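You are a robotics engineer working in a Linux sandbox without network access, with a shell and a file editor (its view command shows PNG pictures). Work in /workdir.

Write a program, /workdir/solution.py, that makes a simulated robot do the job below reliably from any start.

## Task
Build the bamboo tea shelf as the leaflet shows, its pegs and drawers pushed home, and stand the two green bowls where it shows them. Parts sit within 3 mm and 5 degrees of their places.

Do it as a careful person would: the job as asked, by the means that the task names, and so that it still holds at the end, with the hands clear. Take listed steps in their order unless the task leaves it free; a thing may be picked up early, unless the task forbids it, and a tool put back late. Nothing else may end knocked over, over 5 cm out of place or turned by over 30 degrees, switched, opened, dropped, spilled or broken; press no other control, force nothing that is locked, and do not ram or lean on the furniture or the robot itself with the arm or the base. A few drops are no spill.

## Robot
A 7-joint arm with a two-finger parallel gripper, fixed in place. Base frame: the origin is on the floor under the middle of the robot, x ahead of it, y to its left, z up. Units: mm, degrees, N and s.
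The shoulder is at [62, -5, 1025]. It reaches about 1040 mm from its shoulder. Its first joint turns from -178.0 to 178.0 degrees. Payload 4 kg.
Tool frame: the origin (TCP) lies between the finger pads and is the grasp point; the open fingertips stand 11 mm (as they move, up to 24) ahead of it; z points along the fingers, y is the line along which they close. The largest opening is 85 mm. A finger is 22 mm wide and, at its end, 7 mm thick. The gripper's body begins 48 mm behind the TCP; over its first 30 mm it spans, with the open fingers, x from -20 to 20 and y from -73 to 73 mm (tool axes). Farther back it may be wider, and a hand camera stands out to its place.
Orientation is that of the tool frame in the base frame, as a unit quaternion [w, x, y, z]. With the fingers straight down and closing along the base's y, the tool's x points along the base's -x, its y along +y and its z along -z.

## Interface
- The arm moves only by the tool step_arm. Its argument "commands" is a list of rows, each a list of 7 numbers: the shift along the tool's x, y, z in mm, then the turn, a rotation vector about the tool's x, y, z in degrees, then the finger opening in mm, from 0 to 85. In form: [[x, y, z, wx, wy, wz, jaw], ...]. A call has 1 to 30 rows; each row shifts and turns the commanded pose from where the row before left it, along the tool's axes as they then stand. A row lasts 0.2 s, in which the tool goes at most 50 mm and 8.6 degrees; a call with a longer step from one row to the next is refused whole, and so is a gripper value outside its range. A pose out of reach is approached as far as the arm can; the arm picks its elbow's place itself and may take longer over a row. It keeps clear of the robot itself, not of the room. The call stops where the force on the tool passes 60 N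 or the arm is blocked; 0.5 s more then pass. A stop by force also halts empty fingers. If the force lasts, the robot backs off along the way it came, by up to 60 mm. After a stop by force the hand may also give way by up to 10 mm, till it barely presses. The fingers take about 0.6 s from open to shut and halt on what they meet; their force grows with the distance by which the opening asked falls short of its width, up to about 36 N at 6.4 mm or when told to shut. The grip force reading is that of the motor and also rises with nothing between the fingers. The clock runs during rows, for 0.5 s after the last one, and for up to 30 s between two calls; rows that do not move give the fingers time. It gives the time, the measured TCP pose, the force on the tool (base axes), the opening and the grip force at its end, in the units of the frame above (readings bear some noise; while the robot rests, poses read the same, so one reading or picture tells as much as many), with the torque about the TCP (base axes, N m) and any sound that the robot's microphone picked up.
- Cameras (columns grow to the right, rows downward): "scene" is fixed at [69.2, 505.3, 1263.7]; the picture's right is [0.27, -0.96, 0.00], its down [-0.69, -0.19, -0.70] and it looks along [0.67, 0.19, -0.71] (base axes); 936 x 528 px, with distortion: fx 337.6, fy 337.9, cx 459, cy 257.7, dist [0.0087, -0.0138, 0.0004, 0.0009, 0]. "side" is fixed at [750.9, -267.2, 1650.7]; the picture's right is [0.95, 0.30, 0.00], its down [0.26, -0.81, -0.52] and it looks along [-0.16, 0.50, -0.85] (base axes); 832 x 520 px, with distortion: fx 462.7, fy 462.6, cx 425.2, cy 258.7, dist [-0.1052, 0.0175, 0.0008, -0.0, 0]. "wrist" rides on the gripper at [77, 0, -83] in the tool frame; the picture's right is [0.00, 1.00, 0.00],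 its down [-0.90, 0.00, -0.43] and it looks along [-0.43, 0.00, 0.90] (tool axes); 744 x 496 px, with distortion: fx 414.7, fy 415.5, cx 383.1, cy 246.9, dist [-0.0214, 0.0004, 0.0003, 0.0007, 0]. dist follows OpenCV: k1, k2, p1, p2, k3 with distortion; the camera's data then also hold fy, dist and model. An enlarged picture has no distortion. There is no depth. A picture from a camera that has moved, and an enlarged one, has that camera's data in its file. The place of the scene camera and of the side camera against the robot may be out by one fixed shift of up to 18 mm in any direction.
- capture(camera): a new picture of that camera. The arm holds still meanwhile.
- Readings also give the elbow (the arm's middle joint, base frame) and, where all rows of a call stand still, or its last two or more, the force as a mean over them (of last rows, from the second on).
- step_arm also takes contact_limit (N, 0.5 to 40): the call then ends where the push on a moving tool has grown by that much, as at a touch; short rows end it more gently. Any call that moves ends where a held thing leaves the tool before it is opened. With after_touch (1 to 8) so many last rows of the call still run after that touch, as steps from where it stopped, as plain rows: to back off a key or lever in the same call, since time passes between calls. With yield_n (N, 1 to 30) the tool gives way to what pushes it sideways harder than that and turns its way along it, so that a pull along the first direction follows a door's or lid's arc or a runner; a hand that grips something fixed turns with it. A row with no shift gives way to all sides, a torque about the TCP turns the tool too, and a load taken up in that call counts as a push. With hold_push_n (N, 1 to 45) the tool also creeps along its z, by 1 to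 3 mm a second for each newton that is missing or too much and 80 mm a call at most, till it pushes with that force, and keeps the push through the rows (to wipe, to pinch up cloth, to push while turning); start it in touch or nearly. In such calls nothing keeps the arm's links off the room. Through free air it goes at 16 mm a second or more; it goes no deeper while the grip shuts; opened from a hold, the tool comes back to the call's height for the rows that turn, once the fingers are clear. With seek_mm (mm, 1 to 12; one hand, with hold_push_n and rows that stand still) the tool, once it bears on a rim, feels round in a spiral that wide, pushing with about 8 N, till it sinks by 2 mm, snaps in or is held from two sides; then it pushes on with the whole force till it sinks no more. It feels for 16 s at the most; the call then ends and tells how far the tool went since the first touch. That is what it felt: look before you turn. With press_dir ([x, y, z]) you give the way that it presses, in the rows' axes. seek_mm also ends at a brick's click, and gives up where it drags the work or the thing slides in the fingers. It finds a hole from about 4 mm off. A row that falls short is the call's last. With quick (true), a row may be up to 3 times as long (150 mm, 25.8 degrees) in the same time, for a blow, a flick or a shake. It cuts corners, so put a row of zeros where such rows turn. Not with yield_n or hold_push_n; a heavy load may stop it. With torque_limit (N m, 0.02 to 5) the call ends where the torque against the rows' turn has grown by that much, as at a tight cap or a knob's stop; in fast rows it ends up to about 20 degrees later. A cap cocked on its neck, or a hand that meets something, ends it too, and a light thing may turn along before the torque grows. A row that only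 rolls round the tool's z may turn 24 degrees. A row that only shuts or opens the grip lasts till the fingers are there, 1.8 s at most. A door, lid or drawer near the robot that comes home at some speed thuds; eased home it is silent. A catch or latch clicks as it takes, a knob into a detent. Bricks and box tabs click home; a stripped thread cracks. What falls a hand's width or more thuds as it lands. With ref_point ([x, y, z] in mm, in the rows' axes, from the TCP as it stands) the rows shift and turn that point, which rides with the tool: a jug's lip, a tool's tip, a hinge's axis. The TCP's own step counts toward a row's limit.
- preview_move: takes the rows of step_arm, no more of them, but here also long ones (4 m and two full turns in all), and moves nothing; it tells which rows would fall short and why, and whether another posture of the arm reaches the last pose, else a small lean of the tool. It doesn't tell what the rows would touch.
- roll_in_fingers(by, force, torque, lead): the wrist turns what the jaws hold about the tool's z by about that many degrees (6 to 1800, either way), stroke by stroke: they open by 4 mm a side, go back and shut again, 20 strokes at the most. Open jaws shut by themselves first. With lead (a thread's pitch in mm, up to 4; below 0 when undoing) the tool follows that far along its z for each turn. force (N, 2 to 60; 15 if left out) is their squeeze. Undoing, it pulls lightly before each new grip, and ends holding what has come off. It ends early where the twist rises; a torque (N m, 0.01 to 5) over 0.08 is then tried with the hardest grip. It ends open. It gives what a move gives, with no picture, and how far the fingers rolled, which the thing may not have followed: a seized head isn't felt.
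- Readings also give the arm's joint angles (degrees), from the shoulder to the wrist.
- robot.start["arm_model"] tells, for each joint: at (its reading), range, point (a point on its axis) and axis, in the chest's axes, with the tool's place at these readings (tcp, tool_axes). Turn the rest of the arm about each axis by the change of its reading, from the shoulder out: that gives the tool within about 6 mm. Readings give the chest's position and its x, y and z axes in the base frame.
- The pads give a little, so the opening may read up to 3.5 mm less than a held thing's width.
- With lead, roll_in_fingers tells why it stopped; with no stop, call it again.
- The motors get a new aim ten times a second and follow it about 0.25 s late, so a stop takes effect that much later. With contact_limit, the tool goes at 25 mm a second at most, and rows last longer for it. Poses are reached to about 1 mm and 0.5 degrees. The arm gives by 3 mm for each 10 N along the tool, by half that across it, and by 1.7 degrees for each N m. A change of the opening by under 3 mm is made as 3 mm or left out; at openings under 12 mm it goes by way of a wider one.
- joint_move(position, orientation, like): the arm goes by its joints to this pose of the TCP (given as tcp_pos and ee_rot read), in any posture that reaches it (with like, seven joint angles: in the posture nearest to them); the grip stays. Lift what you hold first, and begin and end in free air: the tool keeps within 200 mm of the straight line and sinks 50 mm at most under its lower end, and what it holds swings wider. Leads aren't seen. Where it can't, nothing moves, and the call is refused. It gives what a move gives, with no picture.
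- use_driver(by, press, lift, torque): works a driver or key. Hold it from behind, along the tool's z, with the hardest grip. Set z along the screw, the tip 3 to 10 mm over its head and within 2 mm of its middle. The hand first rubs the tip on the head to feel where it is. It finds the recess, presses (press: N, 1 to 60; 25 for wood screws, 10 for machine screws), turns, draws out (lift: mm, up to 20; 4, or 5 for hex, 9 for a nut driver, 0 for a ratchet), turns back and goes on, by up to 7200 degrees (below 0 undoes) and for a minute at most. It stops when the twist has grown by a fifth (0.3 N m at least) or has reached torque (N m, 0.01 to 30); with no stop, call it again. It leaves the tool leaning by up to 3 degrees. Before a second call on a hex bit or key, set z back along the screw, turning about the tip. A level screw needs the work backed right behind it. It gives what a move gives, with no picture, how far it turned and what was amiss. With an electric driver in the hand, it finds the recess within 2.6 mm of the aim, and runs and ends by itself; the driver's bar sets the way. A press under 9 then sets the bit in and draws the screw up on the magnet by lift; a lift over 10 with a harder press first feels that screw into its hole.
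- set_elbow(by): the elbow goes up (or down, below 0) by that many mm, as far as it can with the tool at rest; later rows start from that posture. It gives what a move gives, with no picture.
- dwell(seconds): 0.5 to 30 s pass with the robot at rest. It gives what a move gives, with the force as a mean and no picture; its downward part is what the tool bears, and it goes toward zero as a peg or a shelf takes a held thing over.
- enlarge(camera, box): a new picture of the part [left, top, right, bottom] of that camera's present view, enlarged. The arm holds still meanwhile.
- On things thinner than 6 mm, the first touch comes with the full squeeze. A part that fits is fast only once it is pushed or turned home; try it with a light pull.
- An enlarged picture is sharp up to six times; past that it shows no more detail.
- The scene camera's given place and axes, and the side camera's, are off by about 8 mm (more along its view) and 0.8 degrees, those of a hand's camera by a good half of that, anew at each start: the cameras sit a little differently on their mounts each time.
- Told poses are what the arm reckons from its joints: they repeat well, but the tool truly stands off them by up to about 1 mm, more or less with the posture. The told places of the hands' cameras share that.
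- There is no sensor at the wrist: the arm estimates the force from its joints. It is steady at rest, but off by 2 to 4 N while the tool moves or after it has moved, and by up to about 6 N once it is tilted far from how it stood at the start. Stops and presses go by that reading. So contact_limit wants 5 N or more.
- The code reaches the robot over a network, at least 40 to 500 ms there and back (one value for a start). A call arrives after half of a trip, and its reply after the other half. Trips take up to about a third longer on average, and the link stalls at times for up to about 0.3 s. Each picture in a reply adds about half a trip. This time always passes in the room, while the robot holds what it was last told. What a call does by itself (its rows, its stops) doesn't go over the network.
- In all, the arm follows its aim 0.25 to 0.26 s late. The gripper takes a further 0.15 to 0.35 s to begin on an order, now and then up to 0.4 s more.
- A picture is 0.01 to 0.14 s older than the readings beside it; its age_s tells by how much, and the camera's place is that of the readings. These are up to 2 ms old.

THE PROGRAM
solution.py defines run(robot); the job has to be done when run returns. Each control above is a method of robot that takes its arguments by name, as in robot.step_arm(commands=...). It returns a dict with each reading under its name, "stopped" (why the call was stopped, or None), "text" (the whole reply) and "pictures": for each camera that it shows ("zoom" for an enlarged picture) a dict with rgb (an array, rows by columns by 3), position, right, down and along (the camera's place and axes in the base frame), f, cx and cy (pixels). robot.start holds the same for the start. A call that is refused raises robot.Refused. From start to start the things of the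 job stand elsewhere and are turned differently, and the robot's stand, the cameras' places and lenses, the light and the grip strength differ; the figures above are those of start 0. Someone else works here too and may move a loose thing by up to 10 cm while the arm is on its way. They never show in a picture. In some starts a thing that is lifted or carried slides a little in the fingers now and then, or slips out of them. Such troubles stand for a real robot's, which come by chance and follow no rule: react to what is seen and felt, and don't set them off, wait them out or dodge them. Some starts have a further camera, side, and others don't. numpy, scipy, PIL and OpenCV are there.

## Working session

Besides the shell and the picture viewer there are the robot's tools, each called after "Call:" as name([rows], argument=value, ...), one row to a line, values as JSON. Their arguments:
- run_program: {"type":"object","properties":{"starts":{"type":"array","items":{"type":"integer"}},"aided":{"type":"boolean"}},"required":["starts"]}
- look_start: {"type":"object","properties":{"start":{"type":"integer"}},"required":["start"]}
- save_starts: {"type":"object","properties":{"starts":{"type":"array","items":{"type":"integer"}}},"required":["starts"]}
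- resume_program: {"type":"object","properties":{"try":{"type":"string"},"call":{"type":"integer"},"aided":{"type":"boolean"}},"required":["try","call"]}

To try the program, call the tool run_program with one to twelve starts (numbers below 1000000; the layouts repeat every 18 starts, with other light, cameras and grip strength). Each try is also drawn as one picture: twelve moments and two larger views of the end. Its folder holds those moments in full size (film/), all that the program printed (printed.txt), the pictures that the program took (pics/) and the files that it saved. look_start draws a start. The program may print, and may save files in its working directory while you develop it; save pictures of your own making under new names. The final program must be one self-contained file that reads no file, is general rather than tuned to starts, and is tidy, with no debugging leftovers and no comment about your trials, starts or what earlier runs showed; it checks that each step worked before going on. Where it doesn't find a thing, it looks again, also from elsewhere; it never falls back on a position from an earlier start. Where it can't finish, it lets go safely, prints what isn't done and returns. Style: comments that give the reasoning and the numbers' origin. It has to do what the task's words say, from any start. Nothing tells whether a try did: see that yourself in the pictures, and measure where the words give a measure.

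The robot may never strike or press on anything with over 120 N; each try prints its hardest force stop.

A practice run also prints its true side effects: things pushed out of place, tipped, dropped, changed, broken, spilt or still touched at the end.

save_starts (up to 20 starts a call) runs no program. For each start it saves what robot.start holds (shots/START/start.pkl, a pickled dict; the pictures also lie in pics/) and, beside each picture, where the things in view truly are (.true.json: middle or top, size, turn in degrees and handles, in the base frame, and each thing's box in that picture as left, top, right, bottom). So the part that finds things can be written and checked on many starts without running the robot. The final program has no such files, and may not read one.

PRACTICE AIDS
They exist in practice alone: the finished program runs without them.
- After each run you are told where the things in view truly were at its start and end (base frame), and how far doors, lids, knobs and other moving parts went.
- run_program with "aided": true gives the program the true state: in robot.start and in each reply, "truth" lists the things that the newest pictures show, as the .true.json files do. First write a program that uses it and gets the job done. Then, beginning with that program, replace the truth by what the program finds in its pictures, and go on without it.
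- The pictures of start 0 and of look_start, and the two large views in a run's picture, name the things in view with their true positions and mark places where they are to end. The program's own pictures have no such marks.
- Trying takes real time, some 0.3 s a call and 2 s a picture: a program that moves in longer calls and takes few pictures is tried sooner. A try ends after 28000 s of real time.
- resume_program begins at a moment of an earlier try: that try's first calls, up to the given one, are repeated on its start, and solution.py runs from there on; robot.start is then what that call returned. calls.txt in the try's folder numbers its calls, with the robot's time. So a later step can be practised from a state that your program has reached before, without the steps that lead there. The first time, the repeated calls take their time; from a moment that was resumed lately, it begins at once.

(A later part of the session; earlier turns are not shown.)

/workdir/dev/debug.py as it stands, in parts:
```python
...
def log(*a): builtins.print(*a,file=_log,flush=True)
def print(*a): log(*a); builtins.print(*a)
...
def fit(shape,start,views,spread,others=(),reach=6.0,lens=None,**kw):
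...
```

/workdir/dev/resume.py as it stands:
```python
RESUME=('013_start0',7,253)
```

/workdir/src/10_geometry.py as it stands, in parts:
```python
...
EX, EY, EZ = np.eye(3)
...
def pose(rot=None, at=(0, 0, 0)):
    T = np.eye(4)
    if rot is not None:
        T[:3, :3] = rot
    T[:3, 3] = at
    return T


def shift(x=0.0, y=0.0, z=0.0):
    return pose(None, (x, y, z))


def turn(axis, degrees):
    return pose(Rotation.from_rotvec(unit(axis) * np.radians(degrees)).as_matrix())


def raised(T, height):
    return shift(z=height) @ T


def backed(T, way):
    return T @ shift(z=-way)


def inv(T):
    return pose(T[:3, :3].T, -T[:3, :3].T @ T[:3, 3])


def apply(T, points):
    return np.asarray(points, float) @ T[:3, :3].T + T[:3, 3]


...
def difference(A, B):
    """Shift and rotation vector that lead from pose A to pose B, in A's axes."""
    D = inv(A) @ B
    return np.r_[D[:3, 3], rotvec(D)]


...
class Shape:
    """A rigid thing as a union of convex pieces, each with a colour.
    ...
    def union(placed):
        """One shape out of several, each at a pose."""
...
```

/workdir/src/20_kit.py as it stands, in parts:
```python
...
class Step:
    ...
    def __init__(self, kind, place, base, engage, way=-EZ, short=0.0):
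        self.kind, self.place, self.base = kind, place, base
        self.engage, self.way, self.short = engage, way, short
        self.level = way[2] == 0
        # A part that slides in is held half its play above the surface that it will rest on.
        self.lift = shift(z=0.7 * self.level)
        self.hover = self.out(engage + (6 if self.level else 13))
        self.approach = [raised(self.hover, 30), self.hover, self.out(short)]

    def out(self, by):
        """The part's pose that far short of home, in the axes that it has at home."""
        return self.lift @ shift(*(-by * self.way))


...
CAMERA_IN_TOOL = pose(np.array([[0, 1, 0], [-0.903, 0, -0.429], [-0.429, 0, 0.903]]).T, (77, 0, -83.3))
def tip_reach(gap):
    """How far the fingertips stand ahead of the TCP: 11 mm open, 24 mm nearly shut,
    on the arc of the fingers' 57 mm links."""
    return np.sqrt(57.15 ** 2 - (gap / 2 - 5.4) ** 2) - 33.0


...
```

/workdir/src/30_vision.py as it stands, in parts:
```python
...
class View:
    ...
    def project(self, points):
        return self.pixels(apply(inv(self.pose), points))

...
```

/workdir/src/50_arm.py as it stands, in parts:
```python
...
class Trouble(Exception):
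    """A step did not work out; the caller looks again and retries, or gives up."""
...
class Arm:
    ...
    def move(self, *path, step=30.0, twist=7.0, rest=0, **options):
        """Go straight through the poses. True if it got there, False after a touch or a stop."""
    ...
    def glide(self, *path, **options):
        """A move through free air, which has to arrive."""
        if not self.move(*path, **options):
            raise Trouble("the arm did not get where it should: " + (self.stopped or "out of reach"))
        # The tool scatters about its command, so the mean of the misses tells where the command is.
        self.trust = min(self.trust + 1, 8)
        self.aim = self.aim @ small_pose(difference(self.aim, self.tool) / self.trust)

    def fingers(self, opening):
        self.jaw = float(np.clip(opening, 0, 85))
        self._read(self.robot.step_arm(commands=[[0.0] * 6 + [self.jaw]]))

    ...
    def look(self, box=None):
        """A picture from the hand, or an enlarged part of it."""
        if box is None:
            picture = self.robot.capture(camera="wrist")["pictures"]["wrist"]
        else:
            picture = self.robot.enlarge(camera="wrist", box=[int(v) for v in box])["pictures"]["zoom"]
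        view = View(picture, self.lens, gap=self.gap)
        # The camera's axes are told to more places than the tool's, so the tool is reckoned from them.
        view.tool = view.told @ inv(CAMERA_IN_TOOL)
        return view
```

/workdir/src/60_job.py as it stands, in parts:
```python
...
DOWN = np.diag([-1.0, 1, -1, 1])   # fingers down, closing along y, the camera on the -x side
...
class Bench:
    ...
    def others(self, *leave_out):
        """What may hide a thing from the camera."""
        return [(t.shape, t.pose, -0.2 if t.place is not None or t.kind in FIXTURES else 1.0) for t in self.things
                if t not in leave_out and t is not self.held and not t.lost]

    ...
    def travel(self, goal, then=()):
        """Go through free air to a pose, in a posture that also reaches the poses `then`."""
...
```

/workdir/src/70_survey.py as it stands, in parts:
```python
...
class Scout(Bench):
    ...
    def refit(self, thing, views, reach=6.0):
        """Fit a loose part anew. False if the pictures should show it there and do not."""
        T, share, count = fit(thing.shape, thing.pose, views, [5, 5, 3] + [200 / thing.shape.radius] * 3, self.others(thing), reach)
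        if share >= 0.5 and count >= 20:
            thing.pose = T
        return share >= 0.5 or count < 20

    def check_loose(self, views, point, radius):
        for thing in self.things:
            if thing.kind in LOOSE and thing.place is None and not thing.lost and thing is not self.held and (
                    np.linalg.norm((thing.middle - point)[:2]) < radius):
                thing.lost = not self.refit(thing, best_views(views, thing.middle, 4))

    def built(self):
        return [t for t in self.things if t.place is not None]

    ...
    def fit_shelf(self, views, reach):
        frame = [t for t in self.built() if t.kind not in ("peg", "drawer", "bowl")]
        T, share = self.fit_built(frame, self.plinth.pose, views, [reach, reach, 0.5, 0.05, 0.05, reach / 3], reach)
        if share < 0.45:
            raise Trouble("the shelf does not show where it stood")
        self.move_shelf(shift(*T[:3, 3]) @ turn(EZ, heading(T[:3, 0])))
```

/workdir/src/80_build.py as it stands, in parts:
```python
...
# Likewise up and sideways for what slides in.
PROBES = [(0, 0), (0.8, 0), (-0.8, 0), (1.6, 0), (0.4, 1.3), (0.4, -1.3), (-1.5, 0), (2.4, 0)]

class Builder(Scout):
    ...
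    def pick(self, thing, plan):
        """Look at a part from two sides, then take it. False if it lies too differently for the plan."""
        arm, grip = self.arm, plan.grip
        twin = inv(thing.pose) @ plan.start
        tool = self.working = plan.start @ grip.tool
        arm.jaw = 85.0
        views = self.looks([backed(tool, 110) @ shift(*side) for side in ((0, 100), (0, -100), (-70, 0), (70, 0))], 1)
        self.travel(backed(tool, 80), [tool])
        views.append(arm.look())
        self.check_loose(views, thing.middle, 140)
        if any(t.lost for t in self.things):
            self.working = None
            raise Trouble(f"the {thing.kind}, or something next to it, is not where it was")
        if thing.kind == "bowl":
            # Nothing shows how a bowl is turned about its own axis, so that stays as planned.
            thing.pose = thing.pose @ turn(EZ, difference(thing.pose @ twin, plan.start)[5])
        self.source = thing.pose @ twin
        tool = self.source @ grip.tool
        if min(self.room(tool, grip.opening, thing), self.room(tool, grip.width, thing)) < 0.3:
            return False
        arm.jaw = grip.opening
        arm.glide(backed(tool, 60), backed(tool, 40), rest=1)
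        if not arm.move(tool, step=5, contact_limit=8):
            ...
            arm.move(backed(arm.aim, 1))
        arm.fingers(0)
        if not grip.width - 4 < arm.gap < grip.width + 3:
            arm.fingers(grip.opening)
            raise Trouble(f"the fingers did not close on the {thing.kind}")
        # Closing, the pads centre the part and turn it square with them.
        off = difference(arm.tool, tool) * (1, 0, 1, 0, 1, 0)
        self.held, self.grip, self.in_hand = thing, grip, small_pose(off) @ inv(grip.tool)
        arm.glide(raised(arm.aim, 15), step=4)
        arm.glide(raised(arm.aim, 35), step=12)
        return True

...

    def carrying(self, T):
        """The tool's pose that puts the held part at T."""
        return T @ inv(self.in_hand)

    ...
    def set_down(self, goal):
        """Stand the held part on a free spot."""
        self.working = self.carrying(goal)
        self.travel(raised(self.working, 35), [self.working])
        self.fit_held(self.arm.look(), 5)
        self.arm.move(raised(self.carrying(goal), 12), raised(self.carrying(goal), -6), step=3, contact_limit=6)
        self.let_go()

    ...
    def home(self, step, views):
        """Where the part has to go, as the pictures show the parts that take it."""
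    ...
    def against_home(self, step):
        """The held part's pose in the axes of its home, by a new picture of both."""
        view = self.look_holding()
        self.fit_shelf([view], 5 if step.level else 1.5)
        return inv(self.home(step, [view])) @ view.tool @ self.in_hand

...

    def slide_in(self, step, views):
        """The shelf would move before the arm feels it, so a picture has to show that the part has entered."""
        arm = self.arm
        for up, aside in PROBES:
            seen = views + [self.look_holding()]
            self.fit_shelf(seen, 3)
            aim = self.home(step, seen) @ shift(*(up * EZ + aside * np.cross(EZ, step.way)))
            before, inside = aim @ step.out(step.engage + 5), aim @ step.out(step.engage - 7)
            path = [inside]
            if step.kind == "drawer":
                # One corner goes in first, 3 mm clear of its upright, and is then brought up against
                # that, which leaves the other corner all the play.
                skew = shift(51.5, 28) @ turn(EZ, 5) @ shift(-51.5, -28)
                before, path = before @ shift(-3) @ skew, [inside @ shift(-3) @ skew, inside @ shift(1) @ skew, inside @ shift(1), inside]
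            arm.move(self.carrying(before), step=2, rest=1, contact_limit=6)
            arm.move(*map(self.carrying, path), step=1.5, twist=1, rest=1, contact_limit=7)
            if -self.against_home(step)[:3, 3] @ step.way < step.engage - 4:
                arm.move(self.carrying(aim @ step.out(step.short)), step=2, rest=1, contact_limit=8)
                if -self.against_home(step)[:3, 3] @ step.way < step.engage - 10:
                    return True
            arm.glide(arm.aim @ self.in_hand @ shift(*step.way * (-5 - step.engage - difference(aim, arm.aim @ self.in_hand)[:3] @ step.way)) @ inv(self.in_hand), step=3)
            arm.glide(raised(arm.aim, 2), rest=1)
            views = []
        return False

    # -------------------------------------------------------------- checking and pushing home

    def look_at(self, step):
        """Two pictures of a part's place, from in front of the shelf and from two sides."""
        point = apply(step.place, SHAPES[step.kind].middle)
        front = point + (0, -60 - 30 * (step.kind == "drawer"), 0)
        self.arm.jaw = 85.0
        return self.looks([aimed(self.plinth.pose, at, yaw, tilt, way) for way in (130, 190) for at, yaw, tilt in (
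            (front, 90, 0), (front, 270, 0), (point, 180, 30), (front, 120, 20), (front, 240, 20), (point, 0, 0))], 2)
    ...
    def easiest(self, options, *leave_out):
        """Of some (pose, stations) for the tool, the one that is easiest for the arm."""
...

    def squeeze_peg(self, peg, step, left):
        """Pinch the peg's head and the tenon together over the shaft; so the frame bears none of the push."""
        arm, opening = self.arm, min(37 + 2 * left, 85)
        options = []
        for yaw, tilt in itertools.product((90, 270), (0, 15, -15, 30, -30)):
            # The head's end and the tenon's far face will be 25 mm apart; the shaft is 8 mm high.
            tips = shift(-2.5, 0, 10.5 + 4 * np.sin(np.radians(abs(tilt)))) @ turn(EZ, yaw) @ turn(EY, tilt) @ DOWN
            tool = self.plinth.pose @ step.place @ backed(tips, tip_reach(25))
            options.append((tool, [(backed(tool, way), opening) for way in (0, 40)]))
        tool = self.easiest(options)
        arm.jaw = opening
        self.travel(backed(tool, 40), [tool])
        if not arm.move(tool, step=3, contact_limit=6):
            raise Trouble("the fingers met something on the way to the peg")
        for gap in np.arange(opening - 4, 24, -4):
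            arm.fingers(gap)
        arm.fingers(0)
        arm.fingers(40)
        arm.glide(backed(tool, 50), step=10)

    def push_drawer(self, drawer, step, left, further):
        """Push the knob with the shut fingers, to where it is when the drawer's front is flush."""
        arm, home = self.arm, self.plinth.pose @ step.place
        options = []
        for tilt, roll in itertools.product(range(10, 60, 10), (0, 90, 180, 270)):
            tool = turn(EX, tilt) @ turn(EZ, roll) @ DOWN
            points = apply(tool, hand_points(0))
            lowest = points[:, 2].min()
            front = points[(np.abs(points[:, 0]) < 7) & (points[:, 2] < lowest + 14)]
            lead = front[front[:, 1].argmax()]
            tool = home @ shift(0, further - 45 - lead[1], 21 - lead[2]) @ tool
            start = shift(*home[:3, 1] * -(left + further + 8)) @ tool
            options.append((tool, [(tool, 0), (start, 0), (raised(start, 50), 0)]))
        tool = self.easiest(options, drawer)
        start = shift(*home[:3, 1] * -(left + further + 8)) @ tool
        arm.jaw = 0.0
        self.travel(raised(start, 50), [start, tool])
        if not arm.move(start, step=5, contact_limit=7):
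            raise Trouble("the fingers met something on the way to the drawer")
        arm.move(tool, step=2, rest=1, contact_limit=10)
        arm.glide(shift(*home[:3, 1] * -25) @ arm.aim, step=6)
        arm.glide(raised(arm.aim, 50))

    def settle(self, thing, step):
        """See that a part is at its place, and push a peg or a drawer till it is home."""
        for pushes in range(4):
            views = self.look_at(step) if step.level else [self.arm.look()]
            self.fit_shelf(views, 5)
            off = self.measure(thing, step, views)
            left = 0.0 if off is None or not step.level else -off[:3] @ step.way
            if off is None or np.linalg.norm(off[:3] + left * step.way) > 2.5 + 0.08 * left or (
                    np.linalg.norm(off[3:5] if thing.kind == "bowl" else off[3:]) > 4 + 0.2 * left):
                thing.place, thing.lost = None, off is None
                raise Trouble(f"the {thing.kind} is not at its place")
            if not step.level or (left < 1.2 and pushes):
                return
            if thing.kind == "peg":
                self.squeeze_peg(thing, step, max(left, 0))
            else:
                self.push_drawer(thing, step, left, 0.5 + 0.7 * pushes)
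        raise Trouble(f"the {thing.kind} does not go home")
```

View /tmp/a.png

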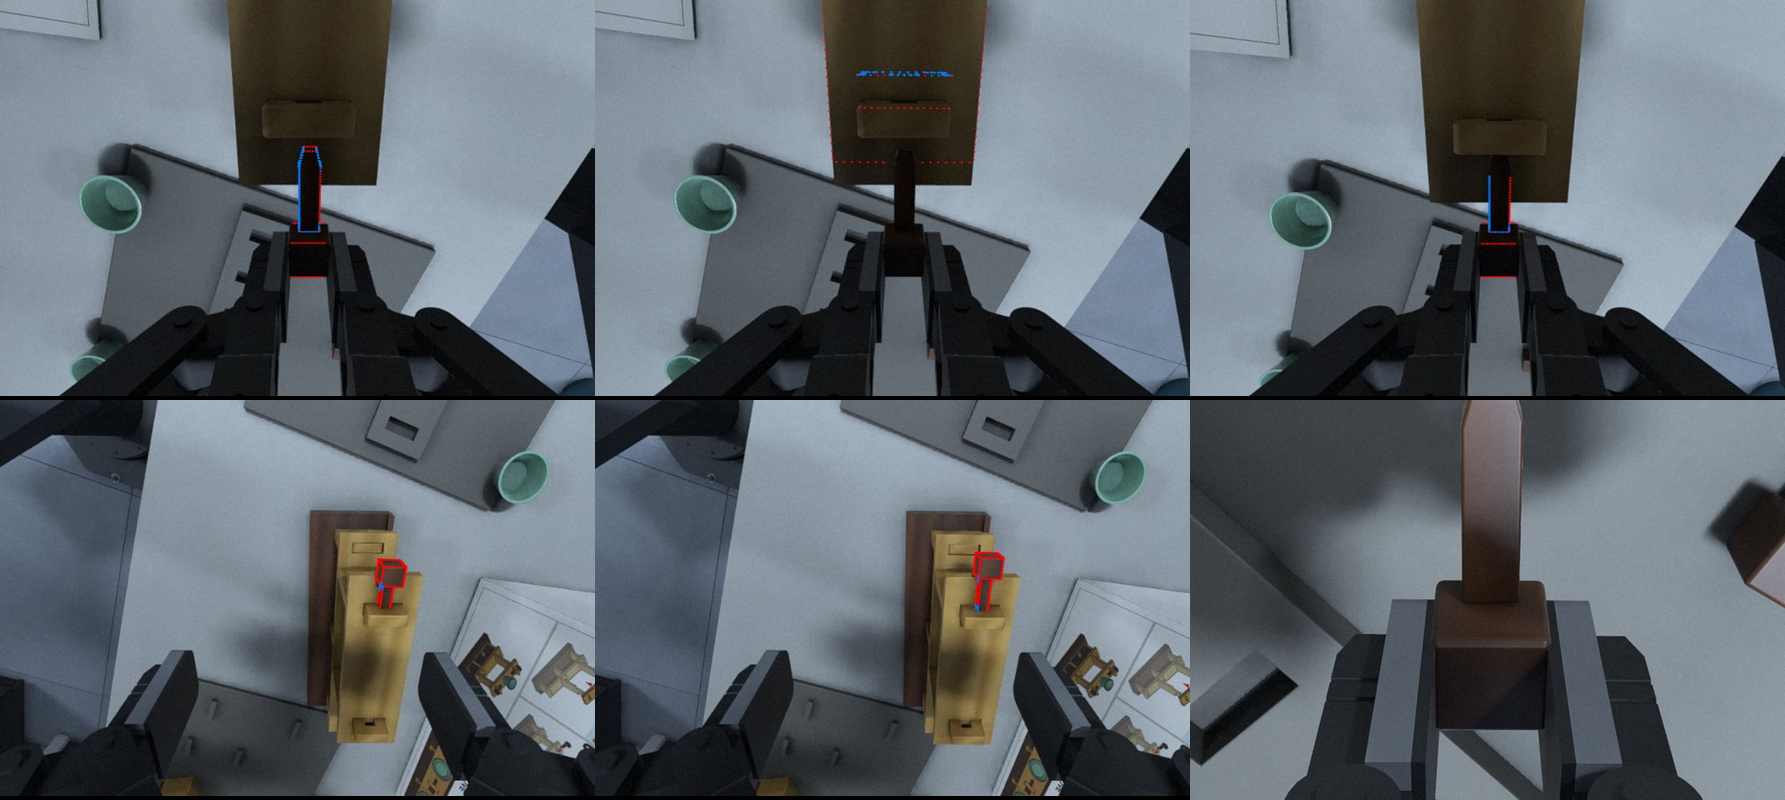

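```bash
cd /workdir; R=runs/014_start0; grep -E "fit0(08|09|10|13|14|15|18|19|20) " $R/log.txt | cut -c1-140; python3 - <<'E'
import json,cv2,numpy as np
R='/workdir/runs/014_start0/'
print({k:v for k,v in json.load(open(R+'pics/306_zoom.json')).items()})
import glob
fs=sorted(glob.glob(R+'pics/*wrist.json')); print([f[-14:-11] for f in fs[:6]])
print(json.load(open(fs[3])))
ims=[cv2.imread(R+f'fits/{n:03d}.jpg')[0:330,200:560] for n in (8,9,13,15)]
g=lambda i:np.uint8(255*(i/255.)**0.6)
cv2.imwrite('/tmp/a.png',cv2.resize(np.hstack([g(i) for i in ims]),None,fx=1.3,fy=1.3))
E
```

```text
   fit008 home  at [502.7 373.7 730.2] moved [-0.1  0.2 -0.1 -0.   0.  -0. ] share 0.85 n 272 pic 273
   fit009 home  at [506.1 372.  730.2] moved [-0.3  0.1 -0.2 -0.  -0.  -0.1] share 0.61 n 249 pic 273
   fit010 home  at [511.3 369.7 730.2] moved [ 1.4  0.2 -0.2 -0.   0.  -0. ] share 0.59 n 227 pic 273
   fit013 home  at [503.  373.6 730.7] moved [ 0.3  0.   0.1  0.  -0.   0. ] share 0.46 n 137 pic 276
   fit014 home  at [507.5 371.5 730.6] moved [ 1.3  0.1 -0.   0.  -0.   0. ] share 0.74 n 120 pic 276
   fit015 home  at [509.2 370.7 730.6] moved [-0.8  0.   0.  -0.  -0.   0. ] share 0.73 n 115 pic 276
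   fit018 home  at [503.5 373.5 730.2] moved [-0. -0. -0. -0. -0.  0.] share 0.89 n 107 pic 279
   fit019 home  at [506.8 372.  730.3] moved [-0.4 -0.1 -0.   0.  -0.  -0. ] share 0.51 n 92 pic 279
   fit020 home  at [510.8 370.  730.2] moved [ 0.1 -0.1 -0.   0.   0.  -0.1] share 0.48 n 85 pic 279
{'position': [237.8, 417.6, 898.1], 'right': [-0.9994, -0.0294, -0.018], 'down': [-0.0342, 0.9096, 0.414], 'along': [0.0042, 0.4144, -0.9101], 'f': 1137.4, 'cx': 367.0, 'cy': 131.5, 'age_s': 0.041}
['296', '299', '309', '312', '314', '317']
{'position': [442.0, 411.8, 1025.0], 'right': [-0.4247, -0.9053, -0.004], 'down': [-0.8288, 0.387, 0.4044], 'along': [-0.3645, 0.175, -0.9146], 'f': 414.7, 'cx': 383.1, 'cy': 246.9, 'fy': 415.5, 'dist': [-0.0214, 0.0004, 0.0003, 0.0007, 0], 'model': 'radial', 'age_s': 0.026}
```

View /tmp/a.png

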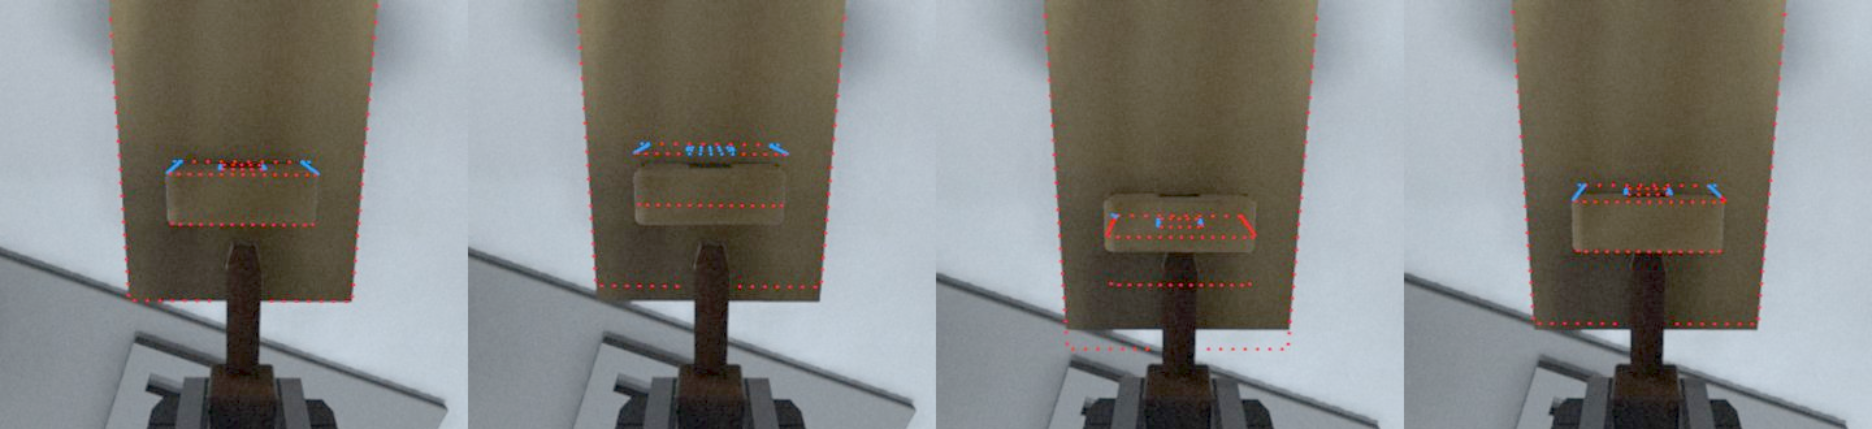

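```bash
cd /workdir; python3 - <<'E'
p='src/50_arm.py'; s=open(p).read()
s=s.replace('''        view.tool = view.told @ inv(CAMERA_IN_TOOL)
        return view
''','''        view.tool = view.told @ inv(CAMERA_IN_TOOL)
        return view

    def close_up(self, view, shape, T):
        """The picture itself for a large part; for a peg, its surroundings three times enlarged."""
        if shape.radius > 30:
            return view
        half = np.array([view.width, view.height]) / 6
        middle = np.clip(view.project(apply(T, shape.middle)), half, 5 * half - 1)
        return self.look(np.r_[middle - half, middle + half])
''')
open(p,'w').write(s)

p='src/80_build.py'; s=open(p).read()
s=s.replace('''        self.travel(backed(tool, 80), [tool])
        views.append(arm.look())
        self.check_loose(views, thing.middle, 140)
''','''        close = [arm.close_up(view, thing.shape, thing.pose) for view in views]
        self.travel(backed(tool, 80), [tool])
        views.append(arm.look())
        self.check_loose(views, thing.middle, 140)
''')
s=s.replace('''        if thing.kind == "bowl":
            # Nothing shows''','''        self.refit(thing, close + [arm.close_up(views[-1], thing.shape, thing.pose)], 1.5)
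        if thing.kind == "bowl":
            # Nothing shows''')
a=s.index("        arm.glide(raised(arm.aim, 15), step=4)"); b=s.index("    def carrying(self, T):")
s=s[:a]+'''        # One picture tells little about depth. Now the part still lies as it did, so its height and tilt
        # are known and the picture tells the rest; later it can only have slid down and tilted.
        self.in_hand = self.fit_held(self.picture_of_held()[1], 1.5, 0.05, 0.1)[1]
        arm.glide(raised(arm.aim, 15), step=4)
        arm.glide(raised(arm.aim, 35), step=12)
        return True

    def picture_of_held(self):
        view = self.arm.look()
        return view, self.arm.close_up(view, self.held.shape, view.tool @ self.in_hand)

    def fit_held(self, view, across, down, tilt):
        """Fit the held part, which between the pads can slide across and down, and tilt about the line along
        which they close; a round one turns other ways too. Gives the share of edges seen and its pose."""
        sinking = -view.tool[2, :3]
        pads = shift(z=tip_reach(self.grip.width) - 8) @ turn(EY, np.degrees(np.arctan2(sinking[0], sinking[2])))
        shape = Shape.union([(self.held.shape, inv(pads) @ self.in_hand)])
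        other = 2 if self.grip.round else 0.4
        T, share, _ = fit(shape, view.tool @ pads, [view], [across, 0.5, down, other, tilt, other], self.others(),
                          max(across, down, 2))
        return share, inv(view.tool) @ T @ inv(pads) @ self.in_hand if share >= 0.5 else self.in_hand

    def look_holding(self):
        """A picture, from which the part's pose in the fingers is found anew: it may have slid."""
        view, close = self.picture_of_held()
        share, in_hand = self.fit_held(close, 0.05, 3, 2)
        for reach in (5, 12):
            if share < 0.85:
                share, in_hand = max((share + 0.1, in_hand), self.fit_held(close, reach, reach, 2 * reach), key=lambda f: f[0])
        if in_hand is self.in_hand:
            raise Trouble(f"the {self.held.kind} does not show in the fingers as it should")
        self.in_hand = in_hand
        return view

'''+s[b:]
s=s.replace('''        self.fit_held(self.arm.look(), 5)
''','''        self.in_hand = self.fit_held(self.arm.look(), 3, 5, 8)[1]
''')
a=s.index("    def slide_in(self"); b=s.index("    # -------------------------------------------------------------- checking")
s=s[:a]+'''    def slide_in(self, step, views):
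        """The shelf would move before the arm feels it, so a picture has to show that the part has entered."""
        arm = self.arm
        # A peg that brushes the board takes the upper frame along by up to 10 mm before it slides.
        rock = 9 * (step.kind == "peg")
        for up, aside in PROBES:
            seen = views + [self.look_holding()]
            self.fit_shelf(seen, 3)
            aim = self.home(step, seen) @ shift(*(up * EZ + aside * np.cross(EZ, step.way)))
            before, inside = aim @ step.out(step.engage + 5), aim @ step.out(step.engage - 7 - rock)
            path = [inside]
            if step.kind == "drawer":
                # One corner goes in first, 3 mm clear of its upright, and is then brought up against
                # that, which leaves the other corner all the play.
                skew = shift(51.5, 28) @ turn(EZ, 5) @ shift(-51.5, -28)
                before = before @ shift(-3) @ skew
                path = [inside @ shift(-3) @ skew, inside @ shift(1) @ skew, inside @ shift(1), inside]
            arm.move(self.carrying(before), step=2, rest=1, contact_limit=6)
            arm.move(*map(self.carrying, path), step=1.5, twist=1, rest=1, contact_limit=8)
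            if -self.against_home(step)[:3, 3] @ step.way < step.engage - 3.5:
                arm.move(self.carrying(aim @ step.out(step.short - rock / 2)), step=2, rest=1, contact_limit=8)
                if -self.against_home(step)[:3, 3] @ step.way < step.engage - 11:
                    return True
            depth = difference(aim @ step.hover, arm.aim @ self.in_hand)[:3] @ step.way
            arm.glide(shift(*aim[:3, :3] @ step.way * -depth) @ arm.aim, step=3)
            arm.glide(raised(arm.aim, 2), rest=1)
            views = []
        return False

'''+s[b:]
s=s.replace("PROBES = [(0, 0), (0.8, 0), (-0.8, 0), (1.6, 0), (0.4, 1.3), (0.4, -1.3), (-1.5, 0), (2.4, 0)]",
            "PROBES = [(0, 0), (-1, 0), (1, 0), (-2, 0), (-0.5, 1.5), (-0.5, -1.5), (2, 0)]")
a=s.index("    def squeeze_peg("); b=s.index("    def push_drawer(")
s=s[:a]+'''    def squeeze_peg(self, step, left):
        """Pinch the peg's head and the tenon together over the shaft; so the frame bears none of the push."""
        arm, opening = self.arm, min(37 + 2 * left, 85)
        options = []
        for yaw, tilt in itertools.product((90, 270), (0, 10, -10, 20, -20)):
            # The head's end and the tenon's far face will be 25 mm apart; the shaft is 8 mm high.
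            tips = shift(-2.5, 0, 10.5 + 4 * np.sin(np.radians(abs(tilt)))) @ turn(EZ, yaw) @ turn(EY, tilt) @ DOWN
            tool = self.plinth.pose @ step.place @ backed(tips, tip_reach(opening))
            options.append((tool, [(backed(tool, way), opening) for way in (0, 40)]))
        tool = self.easiest(options, *[t for t in self.built() if t.kind == "peg"])
        arm.jaw = opening
        self.travel(backed(tool, 40), [tool])
        if not arm.move(tool, step=3, contact_limit=6):
            raise Trouble("the fingers met something on the way to the peg")
        # The fingertips reach further as they close, so the hand backs off by as much.
        for gap in np.linspace(opening, 25, int((opening - 25) / 6) + 2)[1:]:
            arm.jaw = gap
            arm.move(backed(tool, tip_reach(gap) - tip_reach(opening)), rest=1)
        arm.fingers(0)
        arm.fingers(max(arm.gap, 25) + 12)
        arm.glide(backed(arm.aim, 45), step=10)

'''+s[b:]
s=s.replace("self.squeeze_peg(thing, step, max(left, 0))","self.squeeze_peg(step, max(left, 0))")
open(p,'w').write(s)
p='src/20_kit.py'; s=open(p).read()
s=s.replace('''        # A part that slides in is held half its play above the surface that it will rest on.
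        self.lift = shift(z=0.7 * self.level)
''','''        # A part that slides in is held just above the surface that it will rest on: brushing that does less
        # harm than meeting the edge above.
        self.lift = shift(z=0.4 * self.level)
''')
open(p,'w').write(s)
E
sed -i "/B.arm.look(\[250/d" dev/exp4.py; dev/build.sh dev/debug.py dev/resume.py dev/exp4.py
cat > dev/log.sh <<'E'
#!/bin/bash
# compact view of a log: dev/log.sh run [from-regex] [lines]
awk "/${2:-STEP}/,0" /workdir/runs/$1/log.txt | grep -vE "${4:-refit|measure |home  at}" | sed -E 's/ at \[[^]]*\]//; s/ +/ /g; s/\[ /[/g; s/moved //; s/share //; s/-0\. /0 /g; s/-0\.\]/0]/g' | cut -c1-120 | head -${3:-80}
E
chmod +x dev/log.sh
```

```text
built
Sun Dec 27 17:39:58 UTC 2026
```

Call:
resume_program(try="013_start0", call=253, aided=true)

```text
start 0: the program ran to its end; ended at 893 s after 187 calls; force stops 0; side effects: shelf drawer1 is still touched; picture: runs/015_start0/film.png
truly, at the start (base frame, mm): shelf plinth middle [503.0, 373.0, 745.0], turned -25.0 degrees; short upright middle [260.0, 571.0, 770.0], turned -45.0 degrees; short upright middle [293.0, 539.0, 770.0], turned -45.0 degrees; short upright middle [325.0, 506.0, 770.0], turned -45.0 degrees; tall upright middle [195.0, 636.0, 793.0], turned -45.0 degrees; tall upright middle [228.0, 604.0, 793.0], turned -45.0 degrees; long shelf board middle [612.0, 185.0, 751.0], turned 47.0 degrees; short shelf board middle [646.0, 93.0, 751.0], turned 47.0 degrees; locking peg middle [172.0, 483.0, 746.0], turned -119.0 degrees; small tea drawer middle [727.0, -20.0, 759.0], turned -15.0 degrees; locking peg middle [239.0, 473.0, 746.0], turned -88.0 degrees; small tea drawer middle [881.0, 172.0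, 754.0], turned 137.0 degrees; celadon tea bowl middle [272.0, 726.0, 754.0], turned -55.0 degrees; celadon tea bowl middle [415.0, 599.0, 754.0], turned 121.0 degrees; second shelf parts board middle [680.0, 123.0, 738.0], turned -43.0 degrees
truly, at the end (base frame, mm): shelf plinth middle [503.0, 373.0, 745.0], turned -25.0 degrees; short upright middle [612.0, 334.0, 772.0], turned -25.0 degrees; short upright middle [507.0, 383.0, 772.0], turned -25.0 degrees; short upright middle [403.0, 431.0, 772.0], turned -25.0 degrees; tall upright middle [535.0, 370.0, 849.0], turned -25.0 degrees; tall upright middle [426.0, 421.0, 849.0], turned -25.0 degrees; long shelf board middle [508.0, 383.0, 799.0], turned -25.0 degrees; short shelf board middle [481.0, 395.0, 879.0], turned -25.0 degrees; locking peg middle [533.0, 371.0, 892.0], turned 155.0 degrees; small tea drawer middle [452.0, 399.0, 771.0], turned -24.0 degrees; locking peg middle [427.0, 420.0, 892.0], turned -24.0 degrees; small tea drawer middle [878.0, 172.0, 882.0], turned 137.0 degrees; celadon tea bowl middle [272.0, 726.0, 754.0], turned -55.0 degrees; celadon tea bowl middle [415.0, 599.0, 754.0], turned 121.0 degrees; second shelf parts board middle [680.0, 123.0, 738.0], turned -43.0 degrees; shelf leaflet middle [756.0, 519.0, 863.0], turned -32.0 degrees
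TROUBLE 10 the arm found no way: it found no way there; nothing moved 440
```

```bash
cd /workdir; dev/log.sh 015_start0 STEP 110
```

```text
STEP 7 peg 253
 fit004 fit_held [0 0.1 0. -0.2 0 -0.2] 0.97 n 145 pic 266
 grip [-12. 0. 26.] 16 [1. 0 0.]
 fit005 fit_held [0. 0. -1.1 -0.2 -0.4 0. ] 1.00 n 142 pic 272
 fit006 fit_shelf [-0.2 -0.9 0.4 -0.1 0. 0. ] 0.79 n 236 pic 271
 fit007 fit_held [0 0 0.7 -0.1 -1.7 0.1] 0.99 n 147 pic 276
 fit008 fit_held [0. 0. -0.6 -0.1 -0.4 0 ] 1.00 n 135 pic 279
 fit009 fit_shelf [-0.1 0.3 -0.6 -0.1 0. 0. ] 0.82 n 342 pic 278
 fit013 fit_held [0. 0. 0.6 0 1.3 0 ] 1.00 n 117 pic 283
 fit014 fit_shelf [-0.1 0.2 0.1 0 0. -0.1] 0.94 n 116 pic 282
 way_left [-17. 0.7 0. 0 -1.1 0 ] F [-2.2 2. 0.2]
 fit018 fit_held [0. 0.1 0.2 0. -0.2 -0.1] 0.75 n 83 pic 286
 fit019 fit_held [0.5 0.1 -0.3 0 1.4 -0.1] 0.72 n 84 pic 286
 fit020 fit_held [0.5 0.1 -0.3 0. 1.5 -0.1] 0.74 n 84 pic 286
 fit021 fit_shelf [-0.7 0.4 1.3 0. 0. 0.2] 0.70 n 105 pic 285
 way_left [-3.2 0.4 -0.7 -0.1 0.1 -0.1] F [-3.2 1. 1.8]
 fit025 fit_shelf [1.5 -1. -1.3 -0.3 0 0 ] 0.84 n 1120 pic 296
 MEASURE peg [-10.5 0.9 0.2 -1.1 -0.3 -0.2]
 fit033 fit_shelf [-0.1 -0.1 0.1 -0.1 -0.1 0.1] 0.84 n 1143 pic 315
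 MEASURE peg [-0.2 0.8 -0.3 -1. -0.1 0. ]
STEP 8 peg 315
 fit043 fit_held [0.5 0 0. -0.1 0. -0.2] 0.97 n 114 pic 328
 grip [-12. 0. 26.] 16 [1. 0 0.]
 fit044 fit_held [0 0.1 -1.1 -0.2 0.8 -0.1] 0.99 n 105 pic 334
 fit045 fit_shelf [-0.2 0.1 0.3 -0.1 0.1 0.1] 0.85 n 356 pic 333
 fit046 fit_held [0. 0. 1.8 -0.2 2.7 0. ] 0.94 n 123 pic 338
 fit047 fit_held [0. 0 0.1 0 0.5 0. ] 0.90 n 125 pic 341
 fit048 fit_shelf [0 0.1 -0.2 -0.1 0.1 -0.1] 0.87 n 489 pic 340
 fit052 fit_held [0. 0. 0. 0 0.2 0. ] 0.83 n 92 pic 345
 fit053 fit_held [0.4 0 -0.4 0 0.3 0. ] 0.85 n 92 pic 345
 fit054 fit_shelf [-1.3 0.3 1.2 0. 0. -0.1] 0.55 n 117 pic 344
 way_left [-18.7 0.2 2. -0.3 -0.4 -0.1] F [1.7 -0.9 6.4]
 fit058 fit_held [0. 0. 0 0 -0.2 0 ] 0.64 n 96 pic 348
 fit059 fit_held [0.2 0. -0.2 0. 0. 0 ] 0.66 n 100 pic 348
 fit060 fit_held [-0.1 0. 8.3 0 21.9 -0.1] 0.48 n 115 pic 348
 fit061 fit_shelf [1.1 0.1 0.3 0 0. 0 ] 0.72 n 97 pic 347
 way_left [0.5 0.2 1.7 0 0.2 0.2] F [2.7 -1.9 5.2]
 fit065 fit_shelf [-0.1 -0.5 -1.8 -0.2 0. 0 ] 0.82 n 1086 pic 359
 MEASURE peg [-2. -0.1 -0.4 0.5 0.9 -0.2]
 fit073 fit_shelf [-1.1 0. 0. -0.2 -0.1 0 ] 0.85 n 1084 pic 375
 MEASURE peg [0.1 -0.1 0 0.2 1.1 -0.5]
STEP 9 drawer 375
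 fit083 fit_held [-0.3 -0.1 -0.1 0.5 0.3 0.5] 0.90 n 355 pic 385
 grip [0. -51. 38.] 14 [0 0.9 0.5]
 fit084 fit_held [0 0.2 0.1 0.3 0.5 -0.1] 0.91 n 361 pic 390
 fit085 fit_shelf [0.2 0.2 0.1 0 -0.1 0 ] 0.88 n 469 pic 390
 fit086 fit_held [0 0. -0.3 -0.2 -0.4 0 ] 0.92 n 358 pic 393
 fit087 fit_held [0 0.1 -0.2 0.3 -0.1 0 ] 0.94 n 354 pic 395
 fit088 fit_shelf [-0.1 0. 0.2 -0.1 -0.1 -0.1] 0.85 n 682 pic 395
 fit090 fit_held [0 -0.1 -0.1 0.6 -0.6 0. ] 0.91 n 248 pic 398
 fit091 fit_shelf [-0.1 0. 0. -0.1 -0.1 0. ] 0.83 n 333 pic 398
 way_left [-0.8 -49.1 1. -0.7 0.6 0.1] F [0.2 0. -1.9]
 fit093 fit_held [0.1 0. 0.3 0. 0. 0 ] 0.88 n 226 pic 400
 fit094 fit_shelf [-0.2 0 0 0 0 0.2] 0.80 n 365 pic 400
 way_left [-0.7 -40.1 0.4 -0.1 -0.1 0.1] F [-1.8 -0.2 -0.7]
 fit096 fit_shelf [1.1 -0.1 -0.4 -0.2 -0.1 -0.1] 0.84 n 1285 pic 410
 MEASURE drawer [-1.1 -40.2 -1.9 -0.2 -0.1 -0.6]
 fit109 fit_shelf [0 0. 0.3 -0.2 0 0. ] 0.85 n 1324 pic 424
 MEASURE drawer [-0.3 -0.9 0.7 -1.4 1.4 0.7]
STEP 10 drawer 424
 fit124 fit_held [0 0.2 0 0.4 0.1 0.4] 0.78 n 277 pic 435
 [438] preview_move: ['would fall short: row 1 (row 1: joint 4 at its end (1 is at the shoulder); short by 55.0 mm and 0
 [439] step_arm: ['out of reach, approached as far as the arm can: row 3 (row 3: joint 4 at its end (1 is at the shoulde
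 [440] REFUSED joint_move it found no way there; nothing moved
TROUBLE 10 the arm found no way: it found no way there; nothing 440
```

```bash
cd /workdir && ls && wc -l src/*.py dev/*.py dev/*.sh && cat src/10_geometry.py
```

```text
__pycache__
dev
pics
runs
shots
solution.py
src
start0
   206 src/10_geometry.py
   221 src/20_kit.py
   347 src/30_vision.py
   205 src/50_arm.py
   218 src/60_job.py
   176 src/70_survey.py
   310 src/80_build.py
    38 dev/base0.py
    53 dev/debug.py
    74 dev/exp1.py
    32 dev/exp2.py
    23 dev/exp3.py
    33 dev/exp4.py
    12 dev/k1.py
    69 dev/lib.py
    13 dev/m1.py
    11 dev/m2.py
    26 dev/m3.py
    29 dev/m4.py
    14 dev/m5.py
    13 dev/m6.py
    14 dev/mont.py
     1 dev/resume.py
    22 dev/t_find.py
    19 dev/t_leaf.py
    36 dev/t_plan.py
     2 dev/build.sh
     3 dev/log.sh
  2220 total
import collections
import functools
import itertools

import cv2
import numpy as np
from scipy import ndimage
from scipy.spatial import ConvexHull, cKDTree
from scipy.spatial.transform import Rotation

# ------------------------------------------------------------------ poses
# A pose is a 4 x 4 matrix; lengths are mm, angles degrees.

EX, EY, EZ = np.eye(3)


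def unit(v):
    v = np.asarray(v, float)
    return v / np.maximum(np.linalg.norm(v, axis=-1, keepdims=True), 1e-12)


def pose(rot=None, at=(0, 0, 0)):
    T = np.eye(4)
    if rot is not None:
        T[:3, :3] = rot
    T[:3, 3] = at
    return T


def shift(x=0.0, y=0.0, z=0.0):
    return pose(None, (x, y, z))


def turn(axis, degrees):
    return pose(Rotation.from_rotvec(unit(axis) * np.radians(degrees)).as_matrix())


def raised(T, height):
    return shift(z=height) @ T


def backed(T, way):
    return T @ shift(z=-way)


def inv(T):
    return pose(T[:3, :3].T, -T[:3, :3].T @ T[:3, 3])


def apply(T, points):
    return np.asarray(points, float) @ T[:3, :3].T + T[:3, 3]


def rotvec(R):
    return np.degrees(Rotation.from_matrix(R[:3, :3]).as_rotvec())


def small_pose(d):
    """The pose of a shift d[:3] and a rotation vector d[3:]."""
    return pose(Rotation.from_rotvec(np.radians(d[3:])).as_matrix(), d[:3])


def difference(A, B):
    """Shift and rotation vector that lead from pose A to pose B, in A's axes."""
    D = inv(A) @ B
    return np.r_[D[:3, 3], rotvec(D)]


def distance(A, B):
    d = difference(A, B)
    return np.linalg.norm(d[:3]), np.linalg.norm(d[3:])


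def blend(path, step):
    """The poses of a path, with more between them so that they lie a step (or a quarter as many degrees) apart."""
    poses = [path[0]]
    for A, B in zip(path, path[1:]):
        d = difference(A, B)
        count = int(max(np.linalg.norm(d[:3]), 4 * np.linalg.norm(d[3:])) / step) + 1
        poses += [A @ small_pose(d * (i + 1) / count) for i in range(count)]
    return poses


def heading(v):
    return np.degrees(np.arctan2(v[1], v[0]))


def lean(T):
    """The angle between a pose's z axis and the vertical."""
    return np.degrees(np.arccos(np.clip(T[2, 2], -1, 1)))


def wrap(degrees):
    return (degrees + 180) % 360 - 180


# ------------------------------------------------------------------ shapes

def box(x0, x1, y0, y1, z0, z1):
    return np.array(list(itertools.product((x0, x1), (y0, y1), (z0, z1))), float)


def prism(outline, axis, lo, hi):
    """A convex outline, given in the two other axes, drawn out along an axis."""
    return np.vstack([np.insert(np.array(outline, float), axis, end, axis=1) for end in (lo, hi)])


def ring(radius, level, axis=2, centre=(0, 0), sides=32):
    a = np.arange(sides) * 2 * np.pi / sides
    flat = np.c_[np.cos(a), np.sin(a)] * radius + centre
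    return np.insert(flat, axis, level, axis=1)


def slotted(x0, x1, y0, y1, z0, z1, slots, y_mid, width, length):
    """A board with through slots across it at the x places `slots`, as boxes."""
    a, b = y_mid - length / 2, y_mid + length / 2
    cuts = [x0] + [x + s * width / 2 for x in slots for s in (-1, 1)] + [x1]
    return [box(x0, x1, y0, a, z0, z1), box(x0, x1, b, y1, z0, z1)] + [
        box(lo, hi, a, b, z0, z1) for lo, hi in zip(cuts[::2], cuts[1::2])]


class Shape:
    """A rigid thing as a union of convex pieces, each with a colour.

    It knows the points along its visible edges (for fitting it to pictures),
    which sight lines it blocks and how near a point is to it.
    """

    def __init__(self, pieces, spacing=2.0, circles=()):
        self.colours = [c for c, _ in pieces]
        self.pieces = [np.asarray(v, float) for _, v in pieces]
        self.corners = np.vstack(self.pieces)
        self.lo, self.hi = self.corners.min(0), self.corners.max(0)
        self.middle = (self.lo + self.hi) / 2
        self.radius = np.linalg.norm(self.corners - self.middle, axis=1).max()
        hulls = [ConvexHull(v) for v in self.pieces]
        self.planes = [np.unique(np.round(h.equations, 6), axis=0) for h in hulls]
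        if spacing:
            self._sample_edges(hulls, spacing, circles)

    def _sample_edges(self, hulls, spacing, circles):
        rows = []
        for hull in hulls:
            for i, simplex in enumerate(hull.simplices):
                for k, j in enumerate(hull.neighbors[i]):
                    n1, n2 = hull.equations[i, :3], hull.equations[j, :3]
                    if j < i or n1 @ n2 > 0.9999:
                        continue
                    a, b = hull.points[np.delete(simplex, k)]
                    count = max(1, int(np.linalg.norm(b - a) / spacing))
                    for t in (np.arange(count) + 0.5) / count:
                        rows.append(np.r_[a + t * (b - a), unit(b - a), n1, n2])
        rows = np.array(rows)
        # Seams between pieces are no edges: round a true edge the solid fills
        # clearly less, or clearly more, than half a circle.
        a = (np.arange(24) + 0.5) * np.pi / 12
        u, v = rows[:, 6:9], np.cross(rows[:, 3:6], rows[:, 6:9])
        probes = rows[:, None, :3] + 0.2 * (np.cos(a)[:, None] * u[:, None] + np.sin(a)[:, None] * v[:, None])
        filled = (self.gap(probes.reshape(-1, 3)) < 0).reshape(len(rows), -1).mean(1)
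        # The facets of a round piece show only where they form its outline.
        facet = (np.sum(rows[:, 6:9] * rows[:, 9:12], 1) > 0.9) & (filled < 0.55)
        keep = facet | (filled < 0.42) | ((filled > 0.58) & (filled < 0.95))
        rows, facet, hollow = rows[keep], facet[keep], filled[keep] > 0.58
        # Sharp edges are eased by about half a millimetre, so they show a little inside the corner.
        rows[:, :3] -= 0.12 * (rows[:, 6:9] + rows[:, 9:12]) * ~(facet | hollow)[:, None]
        for circle in circles:
            along = unit(np.roll(circle, -1, 0) - np.roll(circle, 1, 0))
            rows = np.vstack([rows, np.c_[circle, along, np.zeros((len(circle), 6))]])
            facet, hollow = (np.r_[flag, np.zeros(len(circle), bool)] for flag in (facet, hollow))
        self.points, self.along = rows[:, :3], rows[:, 3:6]
        self.normal_a, self.normal_b = rows[:, 6:9], rows[:, 9:12]
        self.facet, self.hollow = facet, hollow

    @staticmethod
    def union(placed):
        """One shape out of several, each at a pose."""
        whole = Shape([(c, apply(T, v)) for shape, T in placed for c, v in zip(shape.colours, shape.pieces)], 0)
        whole.points = np.vstack([apply(T, shape.points) for shape, T in placed])
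        for name in ("along", "normal_a", "normal_b"):
            setattr(whole, name, np.vstack([getattr(shape, name) @ T[:3, :3].T for shape, T in placed]))
        for name in ("facet", "hollow"):
            setattr(whole, name, np.concatenate([getattr(shape, name) for shape, _ in placed]))
        return whole

    def gap(self, points):
        """How far points lie outside (below 0: inside); near corners it errs low."""
        return np.min([(points @ p[:, :3].T + p[:, 3]).max(1) for p in self.planes], axis=0)

    def blocks(self, points, eye, grow=-0.2):
        """Which of the lines from points to the eye pass through the shape."""
        rays = eye - points
        t = np.clip(np.sum((self.middle - points) * rays, 1) / np.sum(rays * rays, 1), 0, 1)
        near = np.linalg.norm(points + t[:, None] * rays - self.middle, axis=1) < self.radius + 2 * max(grow, 0)
        hit = np.zeros(len(points), bool)
        if not near.any():
            return hit
        points, rays = points[near], rays[near]
        for p in self.planes:
            height, rate = points @ p[:, :3].T + p[:, 3] - grow, rays @ p[:, :3].T
            rate = np.where(np.abs(rate) < 1e-9, 1e-9, rate)
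            cross = -height / rate
            enter = np.where(rate < 0, cross, 0).max(1).clip(0)
            leave = np.where(rate > 0, cross, 1).min(1)
            hit[near] |= enter < leave
        return hit
```

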